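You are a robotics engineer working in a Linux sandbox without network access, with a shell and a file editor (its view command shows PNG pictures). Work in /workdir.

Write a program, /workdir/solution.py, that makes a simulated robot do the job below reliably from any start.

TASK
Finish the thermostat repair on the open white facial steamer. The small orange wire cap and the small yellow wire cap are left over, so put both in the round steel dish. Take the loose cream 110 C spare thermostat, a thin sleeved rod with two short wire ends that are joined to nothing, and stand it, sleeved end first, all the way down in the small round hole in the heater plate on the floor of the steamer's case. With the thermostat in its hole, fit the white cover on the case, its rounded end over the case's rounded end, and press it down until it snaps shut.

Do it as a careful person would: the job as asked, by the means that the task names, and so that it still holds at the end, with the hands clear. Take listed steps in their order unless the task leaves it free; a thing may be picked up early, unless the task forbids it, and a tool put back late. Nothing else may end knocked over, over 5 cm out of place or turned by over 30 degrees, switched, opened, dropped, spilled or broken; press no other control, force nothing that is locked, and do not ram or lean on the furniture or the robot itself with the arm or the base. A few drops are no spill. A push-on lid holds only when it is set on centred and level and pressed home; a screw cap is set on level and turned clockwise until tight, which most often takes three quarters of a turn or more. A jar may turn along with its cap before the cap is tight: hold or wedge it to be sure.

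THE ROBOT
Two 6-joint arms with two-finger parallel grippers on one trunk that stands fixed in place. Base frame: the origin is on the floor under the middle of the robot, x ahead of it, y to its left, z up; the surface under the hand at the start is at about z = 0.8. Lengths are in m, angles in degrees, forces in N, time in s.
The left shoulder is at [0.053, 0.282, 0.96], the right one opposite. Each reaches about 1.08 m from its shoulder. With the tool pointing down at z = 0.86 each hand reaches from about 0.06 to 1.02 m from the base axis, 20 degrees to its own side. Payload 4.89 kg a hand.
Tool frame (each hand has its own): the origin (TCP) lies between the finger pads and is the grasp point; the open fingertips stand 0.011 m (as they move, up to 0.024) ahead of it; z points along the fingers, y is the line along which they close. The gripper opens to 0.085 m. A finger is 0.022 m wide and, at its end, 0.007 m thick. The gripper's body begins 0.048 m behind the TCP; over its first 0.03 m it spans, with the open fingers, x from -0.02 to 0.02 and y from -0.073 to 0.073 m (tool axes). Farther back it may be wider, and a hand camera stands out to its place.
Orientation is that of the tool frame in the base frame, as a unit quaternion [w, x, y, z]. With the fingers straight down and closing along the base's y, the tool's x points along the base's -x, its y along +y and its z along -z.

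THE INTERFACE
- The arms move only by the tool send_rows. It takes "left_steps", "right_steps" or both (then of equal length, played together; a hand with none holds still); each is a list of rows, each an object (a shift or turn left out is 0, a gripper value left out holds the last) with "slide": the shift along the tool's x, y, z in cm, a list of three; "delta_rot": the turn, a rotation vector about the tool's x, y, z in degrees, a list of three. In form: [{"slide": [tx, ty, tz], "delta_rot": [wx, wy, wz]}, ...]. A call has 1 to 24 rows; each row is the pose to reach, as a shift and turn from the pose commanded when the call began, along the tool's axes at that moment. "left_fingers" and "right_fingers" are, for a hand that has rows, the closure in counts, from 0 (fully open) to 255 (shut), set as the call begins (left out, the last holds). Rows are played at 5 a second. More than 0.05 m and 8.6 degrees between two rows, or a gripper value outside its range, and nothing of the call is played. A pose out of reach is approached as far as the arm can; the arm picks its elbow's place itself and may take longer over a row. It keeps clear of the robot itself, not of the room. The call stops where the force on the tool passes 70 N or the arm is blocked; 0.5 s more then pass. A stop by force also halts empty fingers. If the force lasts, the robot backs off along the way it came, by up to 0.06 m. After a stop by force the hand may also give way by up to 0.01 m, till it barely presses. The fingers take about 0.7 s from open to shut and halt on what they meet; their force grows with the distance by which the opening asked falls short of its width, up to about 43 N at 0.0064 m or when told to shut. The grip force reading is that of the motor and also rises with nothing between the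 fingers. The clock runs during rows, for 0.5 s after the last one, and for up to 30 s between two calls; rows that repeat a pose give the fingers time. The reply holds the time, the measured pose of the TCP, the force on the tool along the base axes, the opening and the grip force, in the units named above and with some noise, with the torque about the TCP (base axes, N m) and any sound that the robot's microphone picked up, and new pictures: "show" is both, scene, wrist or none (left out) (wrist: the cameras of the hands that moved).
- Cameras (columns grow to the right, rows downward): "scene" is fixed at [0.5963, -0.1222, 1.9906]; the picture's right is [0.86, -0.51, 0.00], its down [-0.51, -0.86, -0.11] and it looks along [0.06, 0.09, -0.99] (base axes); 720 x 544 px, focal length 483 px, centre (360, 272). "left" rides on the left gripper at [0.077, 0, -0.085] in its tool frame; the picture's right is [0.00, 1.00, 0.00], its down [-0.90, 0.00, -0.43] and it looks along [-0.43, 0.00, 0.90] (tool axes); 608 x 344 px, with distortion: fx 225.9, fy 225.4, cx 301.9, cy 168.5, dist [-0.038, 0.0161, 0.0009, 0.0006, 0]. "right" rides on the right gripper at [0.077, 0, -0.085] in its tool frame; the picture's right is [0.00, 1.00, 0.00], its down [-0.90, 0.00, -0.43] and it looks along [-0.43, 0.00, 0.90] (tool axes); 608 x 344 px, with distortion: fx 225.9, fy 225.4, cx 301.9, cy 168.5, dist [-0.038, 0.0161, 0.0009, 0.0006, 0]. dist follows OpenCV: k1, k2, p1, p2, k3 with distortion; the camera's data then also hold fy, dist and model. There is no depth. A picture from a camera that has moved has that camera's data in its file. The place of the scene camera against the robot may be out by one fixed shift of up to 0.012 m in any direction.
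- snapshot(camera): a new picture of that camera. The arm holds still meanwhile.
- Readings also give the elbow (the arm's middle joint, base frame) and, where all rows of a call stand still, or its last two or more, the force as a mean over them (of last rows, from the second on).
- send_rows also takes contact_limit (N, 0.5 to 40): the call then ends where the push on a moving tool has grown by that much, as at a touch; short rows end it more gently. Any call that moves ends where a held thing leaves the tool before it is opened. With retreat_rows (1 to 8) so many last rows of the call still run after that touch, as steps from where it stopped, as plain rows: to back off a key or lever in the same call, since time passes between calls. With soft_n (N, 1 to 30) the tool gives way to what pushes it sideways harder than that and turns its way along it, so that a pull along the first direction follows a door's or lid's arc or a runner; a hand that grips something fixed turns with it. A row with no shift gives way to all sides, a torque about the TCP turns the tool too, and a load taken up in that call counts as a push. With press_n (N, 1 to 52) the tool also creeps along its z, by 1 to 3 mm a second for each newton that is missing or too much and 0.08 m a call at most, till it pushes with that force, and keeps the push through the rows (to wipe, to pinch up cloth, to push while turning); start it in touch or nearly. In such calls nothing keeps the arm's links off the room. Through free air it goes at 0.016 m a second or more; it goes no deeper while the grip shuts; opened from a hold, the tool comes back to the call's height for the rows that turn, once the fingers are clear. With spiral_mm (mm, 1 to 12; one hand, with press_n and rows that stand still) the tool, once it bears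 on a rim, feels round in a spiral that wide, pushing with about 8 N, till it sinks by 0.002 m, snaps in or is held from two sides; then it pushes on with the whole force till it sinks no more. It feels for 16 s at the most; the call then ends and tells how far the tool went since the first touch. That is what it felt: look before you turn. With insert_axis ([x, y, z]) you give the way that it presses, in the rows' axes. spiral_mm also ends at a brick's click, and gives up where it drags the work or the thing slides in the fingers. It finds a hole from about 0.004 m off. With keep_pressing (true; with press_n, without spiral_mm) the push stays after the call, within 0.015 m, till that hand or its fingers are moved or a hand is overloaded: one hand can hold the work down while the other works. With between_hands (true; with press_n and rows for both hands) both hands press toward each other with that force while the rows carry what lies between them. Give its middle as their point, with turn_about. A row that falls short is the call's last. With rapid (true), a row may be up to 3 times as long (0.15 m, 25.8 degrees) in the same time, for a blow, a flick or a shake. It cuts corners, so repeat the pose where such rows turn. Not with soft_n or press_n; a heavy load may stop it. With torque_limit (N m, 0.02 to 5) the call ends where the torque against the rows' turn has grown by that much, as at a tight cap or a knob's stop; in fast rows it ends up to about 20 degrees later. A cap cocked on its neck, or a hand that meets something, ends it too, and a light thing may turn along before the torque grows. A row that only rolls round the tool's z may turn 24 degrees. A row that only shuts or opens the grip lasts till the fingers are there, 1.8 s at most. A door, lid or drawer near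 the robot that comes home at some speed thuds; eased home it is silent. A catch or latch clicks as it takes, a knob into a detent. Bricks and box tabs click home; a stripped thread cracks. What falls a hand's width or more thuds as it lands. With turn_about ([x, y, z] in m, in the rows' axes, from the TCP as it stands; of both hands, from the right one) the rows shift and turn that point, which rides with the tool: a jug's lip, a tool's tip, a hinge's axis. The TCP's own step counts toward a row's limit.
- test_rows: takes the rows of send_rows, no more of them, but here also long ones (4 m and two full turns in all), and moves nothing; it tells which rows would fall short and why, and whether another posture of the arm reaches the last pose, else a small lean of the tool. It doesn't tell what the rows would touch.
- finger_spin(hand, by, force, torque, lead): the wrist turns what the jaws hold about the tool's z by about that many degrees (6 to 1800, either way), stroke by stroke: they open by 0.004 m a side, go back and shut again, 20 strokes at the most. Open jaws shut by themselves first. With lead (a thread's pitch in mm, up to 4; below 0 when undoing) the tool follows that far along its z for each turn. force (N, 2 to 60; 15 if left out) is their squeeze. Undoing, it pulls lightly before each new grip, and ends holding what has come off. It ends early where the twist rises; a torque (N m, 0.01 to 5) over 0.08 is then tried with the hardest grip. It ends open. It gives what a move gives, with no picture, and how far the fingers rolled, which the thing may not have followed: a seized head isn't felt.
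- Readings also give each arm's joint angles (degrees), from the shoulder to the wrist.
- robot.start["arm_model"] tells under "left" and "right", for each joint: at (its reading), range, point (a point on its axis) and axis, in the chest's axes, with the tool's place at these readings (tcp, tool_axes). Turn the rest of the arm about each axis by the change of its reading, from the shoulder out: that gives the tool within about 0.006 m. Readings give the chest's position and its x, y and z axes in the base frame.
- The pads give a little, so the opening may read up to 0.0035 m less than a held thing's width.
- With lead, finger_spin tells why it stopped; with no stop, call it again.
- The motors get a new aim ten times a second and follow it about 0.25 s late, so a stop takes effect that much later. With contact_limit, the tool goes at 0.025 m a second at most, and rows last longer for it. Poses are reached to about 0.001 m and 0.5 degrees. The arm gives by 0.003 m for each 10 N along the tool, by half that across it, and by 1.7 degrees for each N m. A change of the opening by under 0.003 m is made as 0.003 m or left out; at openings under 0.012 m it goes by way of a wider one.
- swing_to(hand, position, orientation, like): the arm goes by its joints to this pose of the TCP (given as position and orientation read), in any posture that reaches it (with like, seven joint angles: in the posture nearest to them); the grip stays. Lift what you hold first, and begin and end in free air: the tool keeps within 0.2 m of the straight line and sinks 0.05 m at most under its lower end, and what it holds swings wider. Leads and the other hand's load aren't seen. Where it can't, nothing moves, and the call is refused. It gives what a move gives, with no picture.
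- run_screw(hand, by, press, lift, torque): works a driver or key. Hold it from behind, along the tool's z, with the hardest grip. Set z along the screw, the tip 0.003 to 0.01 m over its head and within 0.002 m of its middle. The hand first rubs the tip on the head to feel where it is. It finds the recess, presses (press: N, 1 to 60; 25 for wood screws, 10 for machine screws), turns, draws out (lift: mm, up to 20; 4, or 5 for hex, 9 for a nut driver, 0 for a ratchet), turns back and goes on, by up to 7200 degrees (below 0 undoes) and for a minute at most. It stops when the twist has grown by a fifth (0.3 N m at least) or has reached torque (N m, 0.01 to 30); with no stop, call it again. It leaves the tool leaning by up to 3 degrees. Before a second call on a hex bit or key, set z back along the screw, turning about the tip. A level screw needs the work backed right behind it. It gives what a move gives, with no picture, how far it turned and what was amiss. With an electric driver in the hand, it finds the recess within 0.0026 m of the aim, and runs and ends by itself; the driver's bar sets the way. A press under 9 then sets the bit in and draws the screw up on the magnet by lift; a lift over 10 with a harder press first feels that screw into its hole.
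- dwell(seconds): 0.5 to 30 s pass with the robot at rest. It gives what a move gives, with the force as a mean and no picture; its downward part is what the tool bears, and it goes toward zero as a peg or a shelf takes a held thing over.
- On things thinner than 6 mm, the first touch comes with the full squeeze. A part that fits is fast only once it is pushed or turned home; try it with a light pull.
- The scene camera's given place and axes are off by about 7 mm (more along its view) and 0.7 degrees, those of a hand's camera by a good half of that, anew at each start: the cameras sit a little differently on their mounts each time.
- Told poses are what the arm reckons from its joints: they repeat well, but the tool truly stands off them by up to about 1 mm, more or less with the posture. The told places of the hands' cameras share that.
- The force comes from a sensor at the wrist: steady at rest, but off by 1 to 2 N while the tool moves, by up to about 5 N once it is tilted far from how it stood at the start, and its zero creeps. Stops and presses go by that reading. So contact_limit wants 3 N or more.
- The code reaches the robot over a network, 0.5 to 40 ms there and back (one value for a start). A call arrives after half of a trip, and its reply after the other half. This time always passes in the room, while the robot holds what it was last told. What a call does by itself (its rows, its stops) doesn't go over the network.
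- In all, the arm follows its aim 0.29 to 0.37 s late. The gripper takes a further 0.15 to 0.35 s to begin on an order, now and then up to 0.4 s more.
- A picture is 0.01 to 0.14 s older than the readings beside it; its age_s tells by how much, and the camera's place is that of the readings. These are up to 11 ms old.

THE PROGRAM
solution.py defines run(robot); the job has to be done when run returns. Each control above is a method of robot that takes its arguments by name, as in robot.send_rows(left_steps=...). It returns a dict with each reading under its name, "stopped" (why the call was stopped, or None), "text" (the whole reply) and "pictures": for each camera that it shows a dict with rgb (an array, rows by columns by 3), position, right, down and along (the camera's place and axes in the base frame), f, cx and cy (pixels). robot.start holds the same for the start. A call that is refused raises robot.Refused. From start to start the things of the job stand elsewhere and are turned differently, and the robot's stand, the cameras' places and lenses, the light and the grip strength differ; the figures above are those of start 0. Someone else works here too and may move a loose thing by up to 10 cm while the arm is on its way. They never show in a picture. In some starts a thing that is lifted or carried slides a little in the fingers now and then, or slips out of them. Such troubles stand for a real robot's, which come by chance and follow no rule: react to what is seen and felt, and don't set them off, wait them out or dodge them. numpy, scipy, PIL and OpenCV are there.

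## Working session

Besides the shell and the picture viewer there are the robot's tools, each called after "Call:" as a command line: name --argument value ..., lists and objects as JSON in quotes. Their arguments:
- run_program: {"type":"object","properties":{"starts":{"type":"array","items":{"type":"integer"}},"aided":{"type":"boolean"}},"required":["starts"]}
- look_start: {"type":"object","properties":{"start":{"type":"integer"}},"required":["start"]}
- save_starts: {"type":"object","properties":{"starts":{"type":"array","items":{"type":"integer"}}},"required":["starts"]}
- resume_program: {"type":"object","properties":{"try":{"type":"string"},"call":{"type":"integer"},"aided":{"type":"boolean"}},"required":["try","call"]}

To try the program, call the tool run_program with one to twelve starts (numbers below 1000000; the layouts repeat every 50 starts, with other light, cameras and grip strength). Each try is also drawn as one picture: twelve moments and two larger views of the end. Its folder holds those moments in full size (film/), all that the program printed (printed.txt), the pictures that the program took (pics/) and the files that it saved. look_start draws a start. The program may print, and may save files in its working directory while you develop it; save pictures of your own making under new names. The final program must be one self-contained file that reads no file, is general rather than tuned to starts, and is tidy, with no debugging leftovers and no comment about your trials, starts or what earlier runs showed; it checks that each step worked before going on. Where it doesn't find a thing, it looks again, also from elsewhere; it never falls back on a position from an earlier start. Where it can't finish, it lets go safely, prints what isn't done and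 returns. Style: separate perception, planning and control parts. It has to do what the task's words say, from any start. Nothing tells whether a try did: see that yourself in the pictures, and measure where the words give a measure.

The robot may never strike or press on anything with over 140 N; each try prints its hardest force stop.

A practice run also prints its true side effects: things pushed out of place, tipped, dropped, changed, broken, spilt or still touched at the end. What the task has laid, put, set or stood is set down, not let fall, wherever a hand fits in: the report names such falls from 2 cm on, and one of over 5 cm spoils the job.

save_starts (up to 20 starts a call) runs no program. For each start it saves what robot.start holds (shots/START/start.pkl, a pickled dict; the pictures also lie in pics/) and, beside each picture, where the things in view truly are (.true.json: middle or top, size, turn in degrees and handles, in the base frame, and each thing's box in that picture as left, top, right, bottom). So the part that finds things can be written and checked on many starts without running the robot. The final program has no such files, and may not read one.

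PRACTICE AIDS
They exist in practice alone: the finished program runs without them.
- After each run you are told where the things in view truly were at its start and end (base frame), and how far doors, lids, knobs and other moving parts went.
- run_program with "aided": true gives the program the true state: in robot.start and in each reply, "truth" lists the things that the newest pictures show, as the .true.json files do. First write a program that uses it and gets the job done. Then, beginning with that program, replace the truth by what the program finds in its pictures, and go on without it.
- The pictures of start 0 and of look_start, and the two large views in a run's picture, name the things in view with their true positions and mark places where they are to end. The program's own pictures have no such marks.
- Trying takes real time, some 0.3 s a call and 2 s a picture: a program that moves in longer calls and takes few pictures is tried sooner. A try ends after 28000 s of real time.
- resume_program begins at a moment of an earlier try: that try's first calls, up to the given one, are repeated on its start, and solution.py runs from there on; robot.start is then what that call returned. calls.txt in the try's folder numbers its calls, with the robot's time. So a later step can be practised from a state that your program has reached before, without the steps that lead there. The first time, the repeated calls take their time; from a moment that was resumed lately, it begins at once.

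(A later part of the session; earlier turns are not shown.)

Call:
run_program --starts '[400,404,408,411,418,424,425,426,428,430,437,448]' --aided false

```text
start 400: the program ran to its end; ended at 459 s after 317 calls; force stops 0; side effects: none; picture: runs/076_start400/film.png
truly, at the start (base frame, m): wire cap middle [0.894, 0.316, 0.81], turned 96.0 degrees; steel parts dish middle [0.394, 0.026, 0.821], turned -82.0 degrees; wire cap middle [0.902, 0.277, 0.81], turned 79.0 degrees; spare thermostat middle [0.401, -0.15, 0.804], turned 90.0 degrees; heater hole top [0.673, 0.01, 0.819], turned -90.0 degrees; facial steamer middle [0.645, -0.008, 0.875], turned -90.0 degrees; steam nozzle middle [0.645, -0.25, 0.87], turned to 0.0 degrees (shut 0.0, open 90.0); insulation offcut middle [0.55, -0.35, 0.802], turned 30.0 degrees; heat knob middle [0.545, -0.024, 0.889], turned to 35.0 degrees (shut -35.0, open 35.0); white switch lead middle [0.605, 0.063, 0.9]; white lamp lead middle [0.619, 0.076, 0.881]; wired thermostat middle [0.596, -0.032, 0.844], turned 177.0 degrees; steamer power switch middle [0.542, 0.031, 0.884], turned to -25.0 degrees (shut -25.0, open 25.0); red wire splice middle [0.655, 0.002, 0.882], turned 106.0 degrees; thermostat lead middle [0.614, -0.004, 0.861]; insulating tape middle [0.65, 0.335, 0.814], turned 50.0 degrees
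truly, at the end (base frame, m): wire cap middle [0.403, 0.04, 0.819], turned 55.0 degrees; steel parts dish middle [0.394, 0.026, 0.821], turned -82.0 degrees; wire cap middle [0.385, 0.012, 0.819], turned 55.0 degrees; facial steamer middle [0.645, -0.008, 0.875], turned -90.0 degrees; pliers middle [0.559, -0.518, 0.808], turned -15.0 degrees; steamer cord middle [0.543, 0.491, 0.807]; blackened fuse middle [0.62, 0.47, 0.803], turned -11.0 degrees; insulation offcut middle [0.55, -0.35, 0.802], turned 30.0 degrees
truly, parts that move: steam nozzle turns from 0 (shut) to 90 (open) degrees: 0 at the start, 0 to 0 on the way, 0 at the end; heat knob turns from -35 (shut) to 35 (open) degrees: 35 at the start, 35 to 35 on the way, 35 at the end; steamer power switch turns from -25 (shut) to 25 (open) degrees: -25 at the start, -25 to -25 on the way, -25 at the end; fuse test button slides from 0 (shut) to 2 (open) mm: -0 at the start, -0 to -0 on the way, -0 at the end; breaker test button slides from 0 (shut) to 2 (open) mm: -0 at the start, -0 to -0 on the way, -0 at the end; outlet breaker turns from -25 (shut) to 25 (open) degrees: 25 at the start, 25 to 25 on the way, 25 at the end; arm set screw turns from 0 (shut) to 540 (open) degrees: 0 at the start, 0 to 0 on the way, 0 at the end; work lamp switch turns from -25 (shut) to 25 (open) degrees: 25 at the start, 25 to 25 on the way, 25 at the end
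Done: find the open steamer.
Done: put both wire caps in the dish.
Done: stand the spare thermostat in the hole.
Done: fit the cover and snap it shut.

start 404: the program ran to its end; ended at 464 s after 304 calls; force stops 0; side effects: none; picture: runs/076_start404/film.png
truly, at the start (base frame, m): wire cap middle [0.894, 0.416, 0.81], turned 96.0 degrees; steel parts dish middle [0.341, 0.13, 0.821], turned 152.0 degrees; wire cap middle [0.902, 0.377, 0.81], turned 79.0 degrees; spare thermostat middle [0.401, -0.05, 0.804], turned 90.0 degrees; facial steamer middle [0.645, 0.092, 0.875], turned -90.0 degrees; steam nozzle middle [0.645, -0.15, 0.87], turned to 0.0 degrees (shut 0.0, open 90.0); arm set screw middle [0.641, 0.058, 0.886], turned to 0.0 degrees (shut 0.0, open 540.0); heat knob middle [0.546, 0.076, 0.889], turned to 35.0 degrees (shut -35.0, open 35.0); front strap screw middle [0.621, 0.052, 0.86], turned to 0.0 degrees (shut 0.0, open 540.0); red wire splice middle [0.655, 0.102, 0.882], turned 106.0 degrees; wired thermostat middle [0.596, 0.068, 0.844], turned 177.0 degrees; thermostat lead middle [0.614, 0.096, 0.861]; steamer power switch middle [0.542, 0.131, 0.884], turned to -25.0 degrees (shut -25.0, open 25.0); red wire middle [0.646, 0.14, 0.884]; insulation offcut middle [0.55, -0.25, 0.802], turned 30.0 degrees; white switch lead middle [0.605, 0.163, 0.9]
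truly, at the end (base frame, m): wire cap middle [0.348, 0.144, 0.819], turned 63.0 degrees; steel parts dish middle [0.341, 0.13, 0.821], turned 152.0 degrees; wire cap middle [0.333, 0.114, 0.819], turned 64.0 degrees; facial steamer middle [0.645, 0.092, 0.875], turned -90.0 degrees; steamer cord middle [0.544, 0.591, 0.807]; pliers middle [0.559, -0.418, 0.808], turned -15.0 degrees; blackened fuse middle [0.62, 0.57, 0.803], turned -11.0 degrees
truly, parts that move: steam nozzle turns from 0 (shut) to 90 (open) degrees: 0 at the start, 0 to 0 on the way, 0 at the end; arm set screw turns from 0 (shut) to 540 (open) degrees: 0 at the start, 0 to 0 on the way, 0 at the end; heat knob turns from -35 (shut) to 35 (open) degrees: 35 at the start, 35 to 35 on the way, 35 at the end; front strap screw turns from 0 (shut) to 540 (open) degrees: 0 at the start, 0 to 0 on the way, 0 at the end; steamer power switch turns from -25 (shut) to 25 (open) degrees: -25 at the start, -25 to -25 on the way, -25 at the end; work lamp switch turns from -25 (shut) to 25 (open) degrees: 25 at the start, 25 to 25 on the way, 25 at the end; rear strap screw turns from 0 (shut) to 540 (open) degrees: 0 at the start, 0 to 0 on the way, 0 at the end; nose plate screw turns from 0 (shut) to 540 (open) degrees: 0 at the start, 0 to 0 on the way, 0 at the end
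Done: find the open steamer.
Done: put both wire caps in the dish.
Done: stand the spare thermostat in the hole.
Done: fit the cover and snap it shut.

start 408: the program ran to its end; ended at 443 s after 312 calls; force stops 0; side effects: none; picture: runs/076_start408/film.png
truly, at the start (base frame, m): wire cap middle [0.894, 0.316, 0.81], turned 96.0 degrees; steel parts dish middle [0.297, 0.054, 0.821], turned -36.0 degrees; wire cap middle [0.902, 0.277, 0.81], turned 79.0 degrees; spare thermostat middle [0.401, -0.15, 0.804], turned 90.0 degrees; heater hole top [0.673, 0.01, 0.819], turned -90.0 degrees; facial steamer middle [0.645, -0.008, 0.875], turned -90.0 degrees; steam nozzle middle [0.645, -0.25, 0.87], turned to 0.0 degrees (shut 0.0, open 90.0); white switch lead middle [0.605, 0.063, 0.9]; white lamp lead middle [0.619, 0.076, 0.881]; steamer power switch middle [0.542, 0.031, 0.884], turned to -25.0 degrees (shut -25.0, open 25.0); insulation offcut middle [0.55, -0.35, 0.802], turned 30.0 degrees; heat knob middle [0.545, -0.024, 0.889], turned to 35.0 degrees (shut -35.0, open 35.0); insulating tape middle [0.65, 0.335, 0.814], turned 50.0 degrees; red wire middle [0.646, 0.04, 0.884]; blue wire middle [0.661, 0.064, 0.871]; brown wire middle [0.619, 0.055, 0.851]
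truly, at the end (base frame, m): wire cap middle [0.308, 0.066, 0.819], turned 51.0 degrees; steel parts dish middle [0.297, 0.054, 0.821], turned -36.0 degrees; wire cap middle [0.286, 0.04, 0.819], turned 51.0 degrees; facial steamer middle [0.645, -0.008, 0.875], turned -90.0 degrees; pliers middle [0.559, -0.518, 0.808], turned -15.0 degrees; steamer cord middle [0.543, 0.491, 0.807]; blackened fuse middle [0.62, 0.47, 0.803], turned -11.0 degrees; fuse tester middle [0.63, 0.68, 0.818], turned -90.0 degrees; insulation offcut middle [0.55, -0.35, 0.802], turned 30.0 degrees
truly, parts that move: steam nozzle turns from 0 (shut) to 90 (open) degrees: 0 at the start, 0 to 0 on the way, 0 at the end; steamer power switch turns from -25 (shut) to 25 (open) degrees: -25 at the start, -25 to -25 on the way, -25 at the end; heat knob turns from -35 (shut) to 35 (open) degrees: 35 at the start, 35 to 35 on the way, 35 at the end; fuse test button slides from 0 (shut) to 2 (open) mm: -0 at the start, -0 to -0 on the way, -0 at the end; breaker test button slides from 0 (shut) to 2 (open) mm: -0 at the start, -0 to -0 on the way, -0 at the end; outlet breaker turns from -25 (shut) to 25 (open) degrees: 25 at the start, 25 to 25 on the way, 25 at the end; work lamp switch turns from -25 (shut) to 25 (open) degrees: 25 at the start, 25 to 25 on the way, 25 at the end; arm set screw turns from 0 (shut) to 540 (open) degrees: 0 at the start, 0 to 0 on the way, 0 at the end
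Done: find the open steamer.
Done: put both wire caps in the dish.
Done: stand the spare thermostat in the hole.
Done: fit the cover and snap it shut.

start 411: the program ran to its end; ended at 1244 s after 796 calls; force stops 0; side effects: none; picture: runs/076_start411/film.png
truly, at the start (base frame, m): wire cap middle [0.944, 0.266, 0.81], turned 96.0 degrees; steel parts dish middle [0.377, -0.012, 0.821], turned 23.0 degrees; wire cap middle [0.952, 0.227, 0.81], turned 79.0 degrees; spare thermostat middle [0.451, -0.2, 0.804], turned 90.0 degrees; heater hole top [0.723, -0.04, 0.819], turned -90.0 degrees; facial steamer middle [0.695, -0.058, 0.875], turned -90.0 degrees; steam nozzle middle [0.695, -0.3, 0.87], turned to 0.0 degrees (shut 0.0, open 90.0); insulation offcut middle [0.645, -0.445, 0.802], turned 110.0 degrees; insulation offcut middle [0.6, -0.4, 0.802], turned 30.0 degrees; white switch lead middle [0.655, 0.013, 0.9]; steamer power switch middle [0.592, -0.019, 0.884], turned to -25.0 degrees (shut -25.0, open 25.0); white lamp lead middle [0.669, 0.026, 0.881]; pliers middle [0.609, -0.568, 0.808], turned -15.0 degrees; red wire middle [0.696, -0.01, 0.884]; arm set screw middle [0.691, -0.092, 0.886], turned to 0.0 degrees (shut 0.0, open 540.0); heat knob middle [0.595, -0.074, 0.889], turned to 35.0 degrees (shut -35.0, open 35.0)
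truly, at the end (base frame, m): wire cap middle [0.365, -0.024, 0.819], turned 51.0 degrees; steel parts dish middle [0.377, -0.012, 0.821], turned 23.0 degrees; wire cap middle [0.386, 0.001, 0.819], turned 50.0 degrees; facial steamer middle [0.695, -0.058, 0.875], turned -90.0 degrees; pliers middle [0.609, -0.568, 0.808], turned -15.0 degrees; steamer cord middle [0.593, 0.441, 0.807]; fuse test button middle [0.644, 0.63, 0.831], slid to -0.0 (shut 0.0, open 0.002)
truly, parts that move: steam nozzle turns from 0 (shut) to 90 (open) degrees: 0 at the start, 0 to 0 on the way, 0 at the end; steamer power switch turns from -25 (shut) to 25 (open) degrees: -25 at the start, -25 to -25 on the way, -25 at the end; arm set screw turns from 0 (shut) to 540 (open) degrees: 0 at the start, 0 to 0 on the way, 0 at the end; heat knob turns from -35 (shut) to 35 (open) degrees: 35 at the start, 35 to 35 on the way, 35 at the end; fuse test button slides from 0 (shut) to 2 (open) mm: -0 at the start, -0 to -0 on the way, -0 at the end; breaker test button slides from 0 (shut) to 2 (open) mm: -0 at the start, -0 to -0 on the way, -0 at the end; outlet breaker turns from -25 (shut) to 25 (open) degrees: 25 at the start, 25 to 25 on the way, 25 at the end; front strap screw turns from 0 (shut) to 540 (open) degrees: 0 at the start, 0 to 0 on the way, 0 at the end
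Done: find the open steamer.
Done: put both wire caps in the dish.
Done: stand the spare thermostat in the hole.
Trouble: the left hand fell short of its goal.
Trouble: the cover cannot be carried as it is held.
Trouble: the left hand fell short of its goal.
Trouble: the cover cannot be carried as it is held.
Trouble: the left hand fell short of its goal.
Trouble: the left hand fell short of its goal.
Trouble: the left hand fell short of its goal.
Trouble: the left hand fell short of its goal.
Done: fit the cover and snap it shut.

start 418: the program ran to its end; ended at 440 s after 307 calls; force stops 0; side effects: none; picture: runs/076_start418/film.png
truly, at the start (base frame, m): wire cap middle [0.894, 0.366, 0.81], turned 96.0 degrees; steel parts dish middle [0.316, 0.167, 0.821], turned -135.0 degrees; wire cap middle [0.902, 0.327, 0.81], turned 79.0 degrees; spare thermostat middle [0.401, -0.1, 0.804], turned 90.0 degrees; heater hole top [0.673, 0.06, 0.819], turned -90.0 degrees; facial steamer middle [0.645, 0.042, 0.875], turned -90.0 degrees; steam nozzle middle [0.645, -0.2, 0.87], turned to 0.0 degrees (shut 0.0, open 90.0); heat knob middle [0.545, 0.026, 0.889], turned to 35.0 degrees (shut -35.0, open 35.0); white switch lead middle [0.605, 0.113, 0.9]; white lamp lead middle [0.619, 0.126, 0.881]; steamer power switch middle [0.542, 0.081, 0.884], turned to -25.0 degrees (shut -25.0, open 25.0); red wire splice middle [0.655, 0.052, 0.882], turned 106.0 degrees; wired thermostat middle [0.596, 0.018, 0.844], turned 177.0 degrees; thermostat lead middle [0.614, 0.046, 0.861]; red wire middle [0.646, 0.09, 0.884]; blue wire middle [0.661, 0.114, 0.871]
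truly, at the end (base frame, m): wire cap middle [0.323, 0.181, 0.819], turned 67.0 degrees; steel parts dish middle [0.316, 0.167, 0.821], turned -135.0 degrees; wire cap middle [0.31, 0.15, 0.819], turned 67.0 degrees; facial steamer middle [0.645, 0.042, 0.875], turned -90.0 degrees; steamer cord middle [0.544, 0.541, 0.807]; pliers middle [0.559, -0.468, 0.808], turned -15.0 degrees; fuse test button middle [0.594, 0.73, 0.831], slid to -0.0 (shut 0.0, open 0.002); blackened fuse middle [0.62, 0.52, 0.803], turned -11.0 degrees
truly, parts that move: steam nozzle turns from 0 (shut) to 90 (open) degrees: 0 at the start, 0 to 0 on the way, 0 at the end; heat knob turns from -35 (shut) to 35 (open) degrees: 35 at the start, 35 to 35 on the way, 35 at the end; steamer power switch turns from -25 (shut) to 25 (open) degrees: -25 at the start, -25 to -25 on the way, -25 at the end; fuse test button slides from 0 (shut) to 2 (open) mm: -0 at the start, -0 to -0 on the way, -0 at the end; front strap screw turns from 0 (shut) to 540 (open) degrees: 0 at the start, 0 to 0 on the way, 0 at the end; work lamp switch turns from -25 (shut) to 25 (open) degrees: 25 at the start, 25 to 25 on the way, 25 at the end; arm set screw turns from 0 (shut) to 540 (open) degrees: 0 at the start, 0 to 0 on the way, 0 at the end; rear strap screw turns from 0 (shut) to 540 (open) degrees: 0 at the start, 0 to 0 on the way, 0 at the end
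Done: find the open steamer.
Done: put both wire caps in the dish.
Done: stand the spare thermostat in the hole.
Done: fit the cover and snap it shut.

start 424: the program ran to its end; ended at 428 s after 294 calls; force stops 0; side effects: none; picture: runs/076_start424/film.png
truly, at the start (base frame, m): wire cap middle [0.894, 0.316, 0.81], turned 96.0 degrees; steel parts dish middle [0.303, 0.131, 0.821], turned 118.0 degrees; wire cap middle [0.902, 0.277, 0.81], turned 79.0 degrees; spare thermostat middle [0.401, -0.15, 0.804], turned 90.0 degrees; heater hole top [0.673, 0.01, 0.819], turned -90.0 degrees; facial steamer middle [0.645, -0.008, 0.875], turned -90.0 degrees; white switch lead middle [0.605, 0.063, 0.9]; steam nozzle middle [0.645, -0.25, 0.87], turned to 0.0 degrees (shut 0.0, open 90.0); white lamp lead middle [0.619, 0.076, 0.881]; arm set screw middle [0.641, -0.042, 0.886], turned to 0.0 degrees (shut 0.0, open 540.0); heat knob middle [0.545, -0.024, 0.889], turned to 35.0 degrees (shut -35.0, open 35.0); steamer power switch middle [0.542, 0.031, 0.884], turned to -25.0 degrees (shut -25.0, open 25.0); red wire middle [0.646, 0.04, 0.884]; blue wire middle [0.661, 0.064, 0.871]; brown wire middle [0.619, 0.055, 0.851]; red wire splice middle [0.655, 0.002, 0.882], turned 106.0 degrees
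truly, at the end (base frame, m): wire cap middle [0.314, 0.15, 0.819], turned 61.0 degrees; steel parts dish middle [0.303, 0.131, 0.821], turned 118.0 degrees; wire cap middle [0.296, 0.117, 0.819], turned 61.0 degrees; facial steamer middle [0.645, -0.008, 0.875], turned -90.0 degrees; pliers middle [0.559, -0.518, 0.808], turned -15.0 degrees; steamer cord middle [0.543, 0.491, 0.807]; insulation offcut middle [0.55, -0.35, 0.802], turned 30.0 degrees
truly, parts that move: steam nozzle turns from 0 (shut) to 90 (open) degrees: 0 at the start, 0 to 0 on the way, -0 at the end; arm set screw turns from 0 (shut) to 540 (open) degrees: 0 at the start, 0 to 0 on the way, 0 at the end; heat knob turns from -35 (shut) to 35 (open) degrees: 35 at the start, 35 to 35 on the way, 35 at the end; steamer power switch turns from -25 (shut) to 25 (open) degrees: -25 at the start, -25 to -25 on the way, -25 at the end; fuse test button slides from 0 (shut) to 2 (open) mm: -0 at the start, -0 to -0 on the way, -0 at the end; breaker test button slides from 0 (shut) to 2 (open) mm: -0 at the start, -0 to -0 on the way, -0 at the end; outlet breaker turns from -25 (shut) to 25 (open) degrees: 25 at the start, 25 to 25 on the way, 25 at the end; rear strap screw turns from 0 (shut) to 540 (open) degrees: 0 at the start, 0 to 0 on the way, 0 at the end
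Done: find the open steamer.
Done: put both wire caps in the dish.
Done: stand the spare thermostat in the hole.
Done: fit the cover and snap it shut.

start 425: the program ran to its end; ended at 667 s after 476 calls; force stops 0; side effects: none; picture: runs/076_start425/film.png
truly, at the start (base frame, m): wire cap middle [0.894, 0.266, 0.81], turned 96.0 degrees; steel parts dish middle [0.271, 0.145, 0.821], turned -69.0 degrees; wire cap middle [0.902, 0.227, 0.81], turned 79.0 degrees; spare thermostat middle [0.401, -0.2, 0.804], turned 90.0 degrees; heater hole top [0.673, -0.04, 0.819], turned -90.0 degrees; facial steamer middle [0.645, -0.058, 0.875], turned -90.0 degrees; heat knob middle [0.545, -0.074, 0.889], turned to 35.0 degrees (shut -35.0, open 35.0); steam nozzle middle [0.645, -0.3, 0.87], turned to 0.0 degrees (shut 0.0, open 90.0); steamer power switch middle [0.542, -0.019, 0.884], turned to -25.0 degrees (shut -25.0, open 25.0); wired thermostat middle [0.596, -0.082, 0.844], turned 177.0 degrees; thermostat lead middle [0.614, -0.054, 0.861]; red wire splice middle [0.655, -0.048, 0.882], turned 106.0 degrees; red wire middle [0.646, -0.01, 0.884]; brown wire splice middle [0.619, -0.035, 0.842], turned 16.0 degrees; brown wire middle [0.619, 0.005, 0.851]; blue wire middle [0.661, 0.014, 0.871]
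truly, at the end (base frame, m): wire cap middle [0.279, 0.16, 0.819], turned 61.0 degrees; steel parts dish middle [0.271, 0.145, 0.821], turned -69.0 degrees; wire cap middle [0.262, 0.131, 0.819], turned 60.0 degrees; facial steamer middle [0.645, -0.058, 0.875], turned -90.0 degrees; pliers middle [0.559, -0.568, 0.808], turned -15.0 degrees; steamer cord middle [0.543, 0.441, 0.807]; insulation offcut middle [0.55, -0.4, 0.802], turned 30.0 degrees; insulation offcut middle [0.595, -0.445, 0.802], turned 110.0 degrees
truly, parts that move: heat knob turns from -35 (shut) to 35 (open) degrees: 35 at the start, 35 to 35 on the way, 35 at the end; steam nozzle turns from 0 (shut) to 90 (open) degrees: 0 at the start, 0 to 0 on the way, 0 at the end; steamer power switch turns from -25 (shut) to 25 (open) degrees: -25 at the start, -25 to -25 on the way, -25 at the end; fuse test button slides from 0 (shut) to 2 (open) mm: -0 at the start, -0 to -0 on the way, -0 at the end; breaker test button slides from 0 (shut) to 2 (open) mm: -0 at the start, -0 to -0 on the way, -0 at the end; outlet breaker turns from -25 (shut) to 25 (open) degrees: 25 at the start, 25 to 25 on the way, 25 at the end; work lamp switch turns from -25 (shut) to 25 (open) degrees: 25 at the start, 25 to 25 on the way, 25 at the end; arm set screw turns from 0 (shut) to 540 (open) degrees: 0 at the start, 0 to 0 on the way, 0 at the end
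Done: find the open steamer.
Trouble: the wire cap did not come down in the dish.
Done: put both wire caps in the dish.
Done: stand the spare thermostat in the hole.
Done: fit the cover and snap it shut.

start 426: the program ran to its end; ended at 420 s after 296 calls; force stops 0; side effects: none; picture: runs/076_start426/film.png
truly, at the start (base frame, m): wire cap middle [0.894, 0.266, 0.81], turned 96.0 degrees; steel parts dish middle [0.27, 0.225, 0.821], turned -167.0 degrees; wire cap middle [0.902, 0.227, 0.81], turned 79.0 degrees; spare thermostat middle [0.401, -0.2, 0.804], turned 90.0 degrees; heater hole top [0.673, -0.04, 0.819], turned -90.0 degrees; facial steamer middle [0.645, -0.058, 0.875], turned -90.0 degrees; steam nozzle middle [0.645, -0.3, 0.87], turned to 0.0 degrees (shut 0.0, open 90.0); heat knob middle [0.545, -0.074, 0.889], turned to 35.0 degrees (shut -35.0, open 35.0); white switch lead middle [0.605, 0.013, 0.9]; insulation offcut middle [0.55, -0.4, 0.802], turned 30.0 degrees; white lamp lead middle [0.619, 0.026, 0.881]; wired thermostat middle [0.596, -0.082, 0.844], turned 177.0 degrees; red wire splice middle [0.655, -0.048, 0.882], turned 106.0 degrees; insulation offcut middle [0.595, -0.445, 0.802], turned 110.0 degrees; thermostat lead middle [0.614, -0.054, 0.861]; steamer power switch middle [0.542, -0.019, 0.884], turned to -25.0 degrees (shut -25.0, open 25.0)
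truly, at the end (base frame, m): wire cap middle [0.266, 0.209, 0.819], turned 75.0 degrees; steel parts dish middle [0.27, 0.225, 0.821], turned -167.0 degrees; wire cap middle [0.274, 0.242, 0.819], turned 75.0 degrees; facial steamer middle [0.645, -0.058, 0.875], turned -90.0 degrees; pliers middle [0.559, -0.568, 0.808], turned -15.0 degrees; steamer cord middle [0.544, 0.441, 0.807]; insulation offcut middle [0.55, -0.4, 0.802], turned 30.0 degrees; fuse tester middle [0.63, 0.63, 0.818], turned -90.0 degrees; insulation offcut middle [0.595, -0.445, 0.802], turned 110.0 degrees
truly, parts that move: steam nozzle turns from 0 (shut) to 90 (open) degrees: 0 at the start, 0 to 0 on the way, 0 at the end; heat knob turns from -35 (shut) to 35 (open) degrees: 35 at the start, 35 to 35 on the way, 35 at the end; steamer power switch turns from -25 (shut) to 25 (open) degrees: -25 at the start, -25 to -25 on the way, -25 at the end; fuse test button slides from 0 (shut) to 2 (open) mm: -0 at the start, -0 to -0 on the way, -0 at the end; breaker test button slides from 0 (shut) to 2 (open) mm: -0 at the start, -0 to -0 on the way, -0 at the end; outlet breaker turns from -25 (shut) to 25 (open) degrees: 25 at the start, 25 to 25 on the way, 25 at the end; arm set screw turns from 0 (shut) to 540 (open) degrees: 0 at the start, 0 to 0 on the way, 0 at the end; work lamp switch turns from -25 (shut) to 25 (open) degrees: 25 at the start, 25 to 25 on the way, 25 at the end
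Done: find the open steamer.
Done: put both wire caps in the dish.
Done: stand the spare thermostat in the hole.
Done: fit the cover and snap it shut.

start 428: the program ran to its end; ended at 484 s after 328 calls; force stops 0; side effects: none; picture: runs/076_start428/film.png
truly, at the start (base frame, m): wire cap middle [0.894, 0.266, 0.81], turned 96.0 degrees; steel parts dish middle [0.319, 0.129, 0.821], turned 15.0 degrees; wire cap middle [0.902, 0.227, 0.81], turned 79.0 degrees; spare thermostat middle [0.401, -0.2, 0.804], turned 90.0 degrees; heater hole top [0.673, -0.04, 0.819], turned -90.0 degrees; facial steamer middle [0.645, -0.058, 0.875], turned -90.0 degrees; heat knob middle [0.545, -0.074, 0.889], turned to 35.0 degrees (shut -35.0, open 35.0); steam nozzle middle [0.645, -0.3, 0.87], turned to 0.0 degrees (shut 0.0, open 90.0); steamer power switch middle [0.542, -0.019, 0.884], turned to -25.0 degrees (shut -25.0, open 25.0); insulating tape middle [0.65, 0.285, 0.814], turned 50.0 degrees; wired thermostat middle [0.596, -0.082, 0.844], turned 177.0 degrees; thermostat lead middle [0.614, -0.054, 0.861]; red wire splice middle [0.655, -0.048, 0.882], turned 106.0 degrees; red wire middle [0.646, -0.01, 0.884]; thermostat lead middle [0.599, -0.03, 0.842]; insulating tape middle [0.705, 0.145, 0.814], turned -70.0 degrees
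truly, at the end (base frame, m): wire cap middle [0.327, 0.143, 0.819], turned 62.0 degrees; steel parts dish middle [0.319, 0.129, 0.821], turned 15.0 degrees; wire cap middle [0.31, 0.114, 0.819], turned 62.0 degrees; facial steamer middle [0.645, -0.058, 0.875], turned -90.0 degrees; pliers middle [0.559, -0.568, 0.808], turned -15.0 degrees; fuse test button middle [0.594, 0.63, 0.831], slid to -0.0 (shut 0.0, open 0.002); steamer cord middle [0.544, 0.441, 0.807]; insulation offcut middle [0.55, -0.4, 0.802], turned 30.0 degrees; insulation offcut middle [0.595, -0.445, 0.802], turned 110.0 degrees; fuse tester middle [0.63, 0.63, 0.818], turned -90.0 degrees
truly, parts that move: heat knob turns from -35 (shut) to 35 (open) degrees: 35 at the start, 35 to 35 on the way, 35 at the end; steam nozzle turns from 0 (shut) to 90 (open) degrees: 0 at the start, 0 to 0 on the way, 0 at the end; steamer power switch turns from -25 (shut) to 25 (open) degrees: -25 at the start, -25 to -25 on the way, -25 at the end; fuse test button slides from 0 (shut) to 2 (open) mm: -0 at the start, -0 to -0 on the way, -0 at the end; breaker test button slides from 0 (shut) to 2 (open) mm: -0 at the start, -0 to -0 on the way, -0 at the end; outlet breaker turns from -25 (shut) to 25 (open) degrees: 25 at the start, 25 to 25 on the way, 25 at the end; work lamp switch turns from -25 (shut) to 25 (open) degrees: 25 at the start, 25 to 25 on the way, 25 at the end; arm set screw turns from 0 (shut) to 540 (open) degrees: 0 at the start, 0 to 0 on the way, 0 at the end
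Done: find the open steamer.
Done: put both wire caps in the dish.
Done: stand the spare thermostat in the hole.
Trouble: the cover slipped out of the right hand.
Done: fit the cover and snap it shut.

start 430: the program ran to its end; ended at 455 s after 322 calls; force stops 0; side effects: none; picture: runs/076_start430/film.png
truly, at the start (base frame, m): wire cap middle [0.894, 0.317, 0.81], turned 96.0 degrees; steel parts dish middle [0.333, 0.077, 0.821], turned -63.0 degrees; wire cap middle [0.902, 0.277, 0.81], turned 79.0 degrees; spare thermostat middle [0.401, -0.15, 0.804], turned 90.0 degrees; heater hole top [0.673, 0.01, 0.819], turned -90.0 degrees; facial steamer middle [0.645, -0.007, 0.875], turned -90.0 degrees; steam nozzle middle [0.645, -0.25, 0.87], turned to 0.0 degrees (shut 0.0, open 90.0); heat knob middle [0.545, -0.024, 0.889], turned to 35.0 degrees (shut -35.0, open 35.0); steamer power switch middle [0.542, 0.031, 0.884], turned to -25.0 degrees (shut -25.0, open 25.0); wired thermostat middle [0.596, -0.032, 0.844], turned 177.0 degrees; red wire splice middle [0.655, 0.002, 0.882], turned 106.0 degrees; thermostat lead middle [0.614, -0.004, 0.861]; fuse test button middle [0.594, 0.68, 0.831], slid to -0.0 (shut 0.0, open 0.002); steamer cord middle [0.543, 0.491, 0.807]; white switch lead middle [0.605, 0.063, 0.9]; red wire middle [0.646, 0.04, 0.884]
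truly, at the end (base frame, m): wire cap middle [0.343, 0.09, 0.819], turned 56.0 degrees; steel parts dish middle [0.333, 0.077, 0.821], turned -63.0 degrees; wire cap middle [0.325, 0.062, 0.819], turned 56.0 degrees; facial steamer middle [0.645, -0.007, 0.875], turned -90.0 degrees; steamer cord middle [0.543, 0.491, 0.807]; pliers middle [0.559, -0.518, 0.808], turned -15.0 degrees; blackened fuse middle [0.62, 0.47, 0.803], turned -11.0 degrees; fuse tester middle [0.63, 0.68, 0.818], turned -90.0 degrees
truly, parts that move: steam nozzle turns from 0 (shut) to 90 (open) degrees: 0 at the start, 0 to 0 on the way, 0 at the end; heat knob turns from -35 (shut) to 35 (open) degrees: 35 at the start, 35 to 35 on the way, 35 at the end; steamer power switch turns from -25 (shut) to 25 (open) degrees: -25 at the start, -25 to -25 on the way, -25 at the end; fuse test button slides from 0 (shut) to 2 (open) mm: -0 at the start, -0 to -0 on the way, -0 at the end; breaker test button slides from 0 (shut) to 2 (open) mm: -0 at the start, -0 to -0 on the way, -0 at the end; outlet breaker turns from -25 (shut) to 25 (open) degrees: 25 at the start, 25 to 25 on the way, 25 at the end; work lamp switch turns from -25 (shut) to 25 (open) degrees: 25 at the start, 25 to 25 on the way, 25 at the end; arm set screw turns from 0 (shut) to 540 (open) degrees: 0 at the start, 0 to 0 on the way, 0 at the end
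Done: find the open steamer.
Done: put both wire caps in the dish.
Done: stand the spare thermostat in the hole.
Done: fit the cover and snap it shut.

start 437: the program ran to its end; ended at 447 s after 297 calls; force stops 0; side effects: none; picture: runs/076_start437/film.png
truly, at the start (base frame, m): wire cap middle [0.944, 0.316, 0.81], turned 96.0 degrees; steel parts dish middle [0.414, 0.083, 0.821], turned -3.0 degrees; wire cap middle [0.952, 0.277, 0.81], turned 79.0 degrees; spare thermostat middle [0.451, -0.15, 0.804], turned 90.0 degrees; heater hole top [0.723, 0.01, 0.819], turned -90.0 degrees; facial steamer middle [0.695, -0.008, 0.875], turned -90.0 degrees; steamer power switch middle [0.592, 0.031, 0.884], turned to -25.0 degrees (shut -25.0, open 25.0); heat knob middle [0.595, -0.024, 0.889], turned to 35.0 degrees (shut -35.0, open 35.0); steam nozzle middle [0.695, -0.25, 0.87], turned to 0.0 degrees (shut 0.0, open 90.0); red wire middle [0.696, 0.04, 0.884]; brown wire middle [0.669, 0.055, 0.851]; blue wire middle [0.711, 0.064, 0.871]; thermostat lead middle [0.649, 0.02, 0.842]; red wire splice middle [0.705, 0.002, 0.882], turned 106.0 degrees; thermostat lead middle [0.664, -0.004, 0.861]; heater wire middle [0.712, 0.048, 0.857]
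truly, at the end (base frame, m): wire cap middle [0.406, 0.067, 0.819], turned 62.0 degrees; steel parts dish middle [0.414, 0.083, 0.821], turned -3.0 degrees; wire cap middle [0.421, 0.098, 0.819], turned 62.0 degrees; facial steamer middle [0.695, -0.008, 0.875], turned -90.0 degrees; pliers middle [0.609, -0.518, 0.808], turned -15.0 degrees; steamer cord middle [0.594, 0.491, 0.807]; fuse test button middle [0.644, 0.68, 0.831], slid to -0.0 (shut 0.0, open 0.002)
truly, parts that move: steamer power switch turns from -25 (shut) to 25 (open) degrees: -25 at the start, -25 to -25 on the way, -25 at the end; heat knob turns from -35 (shut) to 35 (open) degrees: 35 at the start, 35 to 35 on the way, 35 at the end; steam nozzle turns from 0 (shut) to 90 (open) degrees: 0 at the start, 0 to 0 on the way, 0 at the end; fuse test button slides from 0 (shut) to 2 (open) mm: -0 at the start, -0 to -0 on the way, -0 at the end; breaker test button slides from 0 (shut) to 2 (open) mm: -0 at the start, -0 to -0 on the way, -0 at the end; arm set screw turns from 0 (shut) to 540 (open) degrees: 0 at the start, 0 to 0 on the way, 0 at the end; rear strap screw turns from 0 (shut) to 540 (open) degrees: 0 at the start, 0 to 0 on the way, 0 at the end; front strap screw turns from 0 (shut) to 540 (open) degrees: 0 at the start, 0 to 0 on the way, 0 at the end
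Done: find the open steamer.
Done: put both wire caps in the dish.
Done: stand the spare thermostat in the hole.
Done: fit the cover and snap it shut.

start 448: the program ran to its end; ended at 1498 s after 942 calls; force stops 0; side effects: none; picture: runs/076_start448/film.png
truly, at the start (base frame, m): wire cap middle [0.944, 0.266, 0.81], turned 96.0 degrees; steel parts dish middle [0.424, 0.23, 0.821], turned 89.0 degrees; wire cap middle [0.952, 0.227, 0.81], turned 79.0 degrees; spare thermostat middle [0.451, -0.2, 0.804], turned 90.0 degrees; heater hole top [0.723, -0.04, 0.819], turned -90.0 degrees; facial steamer middle [0.695, -0.058, 0.875], turned -90.0 degrees; steam nozzle middle [0.695, -0.3, 0.87], turned to 0.0 degrees (shut 0.0, open 90.0); heat knob middle [0.595, -0.074, 0.889], turned to 35.0 degrees (shut -35.0, open 35.0); steamer power switch middle [0.592, -0.019, 0.884], turned to -25.0 degrees (shut -25.0, open 25.0); wired thermostat middle [0.646, -0.082, 0.844], turned 177.0 degrees; thermostat lead middle [0.664, -0.054, 0.861]; fuse test button middle [0.644, 0.63, 0.831], slid to -0.0 (shut 0.0, open 0.002); red wire splice middle [0.705, -0.048, 0.882], turned 106.0 degrees; red wire middle [0.696, -0.01, 0.884]; thermostat lead middle [0.649, -0.03, 0.842]; steamer cord middle [0.593, 0.441, 0.807]
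truly, at the end (base frame, m): wire cap middle [0.421, 0.213, 0.819], turned 82.0 degrees; steel parts dish middle [0.424, 0.23, 0.821], turned 89.0 degrees; wire cap middle [0.424, 0.246, 0.819], turned 81.0 degrees; heater hole top [0.723, -0.04, 0.819], turned -90.0 degrees; facial steamer middle [0.695, -0.058, 0.875], turned -90.0 degrees; pliers middle [0.609, -0.568, 0.808], turned -15.0 degrees; steamer cord middle [0.593, 0.441, 0.807]
truly, parts that move: steam nozzle turns from 0 (shut) to 90 (open) degrees: 0 at the start, 0 to 0 on the way, 0 at the end; heat knob turns from -35 (shut) to 35 (open) degrees: 35 at the start, 35 to 35 on the way, 35 at the end; steamer power switch turns from -25 (shut) to 25 (open) degrees: -25 at the start, -25 to -25 on the way, -25 at the end; fuse test button slides from 0 (shut) to 2 (open) mm: -0 at the start, -0 to -0 on the way, -0 at the end; breaker test button slides from 0 (shut) to 2 (open) mm: -0 at the start, -0 to -0 on the way, -0 at the end; outlet breaker turns from -25 (shut) to 25 (open) degrees: 25 at the start, 25 to 25 on the way, 25 at the end; arm set screw turns from 0 (shut) to 540 (open) degrees: 0 at the start, 0 to 0 on the way, 0 at the end; rear strap screw turns from 0 (shut) to 540 (open) degrees: 0 at the start, 0 to 0 on the way, 0 at the end
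Done: find the open steamer.
Done: put both wire caps in the dish.
Done: stand the spare thermostat in the hole.
Trouble: the cover cannot be carried as it is held.
Trouble: the left hand fell short of its goal.
Trouble: the left hand fell short of its goal.
Trouble: the left hand fell short of its goal.
Trouble: the left hand fell short of its goal.
Trouble: the left hand fell short of its goal.
Trouble: the left hand fell short of its goal.
Trouble: the left hand fell short of its goal.
Trouble: the left hand fell short of its goal.
Trouble: the left hand fell short of its goal.
Trouble: the left hand fell short of its goal.
Trouble: the left hand fell short of its goal.
Not done: fit the cover and snap it shut.
```

```bash
cd /workdir; cat dev/pics.py; sed -n '205,330p' runs/076_start448/calls.txt | awk '{printf "%s:%s%s ", $1,$2,substr($4,1,2)}'; ls runs/076_start448/pics | grep png | wc -l; ls runs/076_start448/pics | grep png | sed -n '36,60p' | tr '\n' ' '
```

```text
import sys,glob,json,cv2,numpy as np,os
exec(open('/workdir/dev/sol.py').read())
def note(*a): pass
np.set_printoptions(precision=4,suppress=True,linewidth=200)
def raw(run,n,opening=0.085):
    f=f'/workdir/runs/{run}/pics/{n}'; d=json.load(open(f+'.json')); d['rgb']=cv2.imread(f+'.png')[...,::-1]
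    return View.from_picture(d,opening)
def names(run,hand): return sorted((os.path.basename(f)[:-4] for f in glob.glob(f'/workdir/runs/{run}/pics/*_{hand}.png') if not os.path.basename(f).startswith('000')),key=lambda s:int(s.split('_')[0]))
def calib(run,hand):
    vs=[raw(run,n) for n in names(run,hand)[:14]]; return calibrate_mount(vs),calibrate_colours(vs)
205:290.4se 206:291.9se 207:297.3se 208:302.1se 209:303.1se 210:304.1se 211:305.1se 212:306.1se 213:307.2se 214:308.2se 215:309.2se 216:310.2se 217:311.2se 218:312.2se 219:313.2se 220:314.3se 221:315.3se 222:316.9se 223:318.1se 224:320.1se 225:321.7se 226:321.7te 227:323.4se 228:325.2se 229:326.4se 230:327.4se 231:327.4te 232:332.2se 233:334.1se 234:334.1sn 235:334.1sn 236:339.6se 237:342.2se 238:344.7se 239:345.8se 240:350.2se 241:353.3se 242:354.3se 243:355.7se 244:357.9se 245:359.3se 246:359.3sn 247:359.4sn 248:362.4se 249:363.8se 250:366.2se 251:367.3se 252:368.1se 253:369.2se 254:371.9se 255:372.9se 256:373.9se 257:375.0se 258:376.8se 259:381.9se 260:382.9se 261:383.9se 262:385.7se 263:389.4se 264:389.4te 265:393.9se 266:394.9se 267:396.0se 268:397.2se 269:397.2sn 270:397.2te 271:397.2sn 272:398.5se 273:402.9se 274:403.9se 275:405.0se 276:405.0te 277:408.9se 278:411.0se 279:411.0sn 280:411.1te 281:412.3se 282:415.9se 283:416.9se 284:416.9te 285:421.7se 286:422.7se 287:423.8se 288:425.6se 289:425.6sn 290:425.6sn 291:431.1se 292:433.7se 293:436.2se 294:437.2se 295:438.3se 296:439.3se 297:443.7se 298:446.8se 299:447.9se 300:449.3se 301:451.5se 302:452.9se 303:452.9sn 304:452.9sn 305:456.0se 306:457.5se 307:459.5se 308:460.5se 309:461.5se 310:462.5se 311:463.6se 312:465.4se 313:470.2se 314:471.2se 315:472.2se 316:473.8se 317:475.9se 318:476.9se 319:477.9se 320:481.5se 321:482.5se 322:483.5se 323:483.5te 324:488.1se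 325:489.1se 326:490.1se 327:491.4se 328:491.4sn 329:491.4te 330:491.4sn 121
193_left.png 210_left.png 217_left.png 219_left.png 226_right.png 270_left.png 271_right.png 284_left.png 285_right.png 309_left.png 311_left.png 319_right.png 330_left.png 331_right.png 345_left.png 346_right.png 371_left.png 373_left.png 384_right.png 397_left.png 398_right.png 409_left.png 410_right.png 432_left.png 434_left.png 
```

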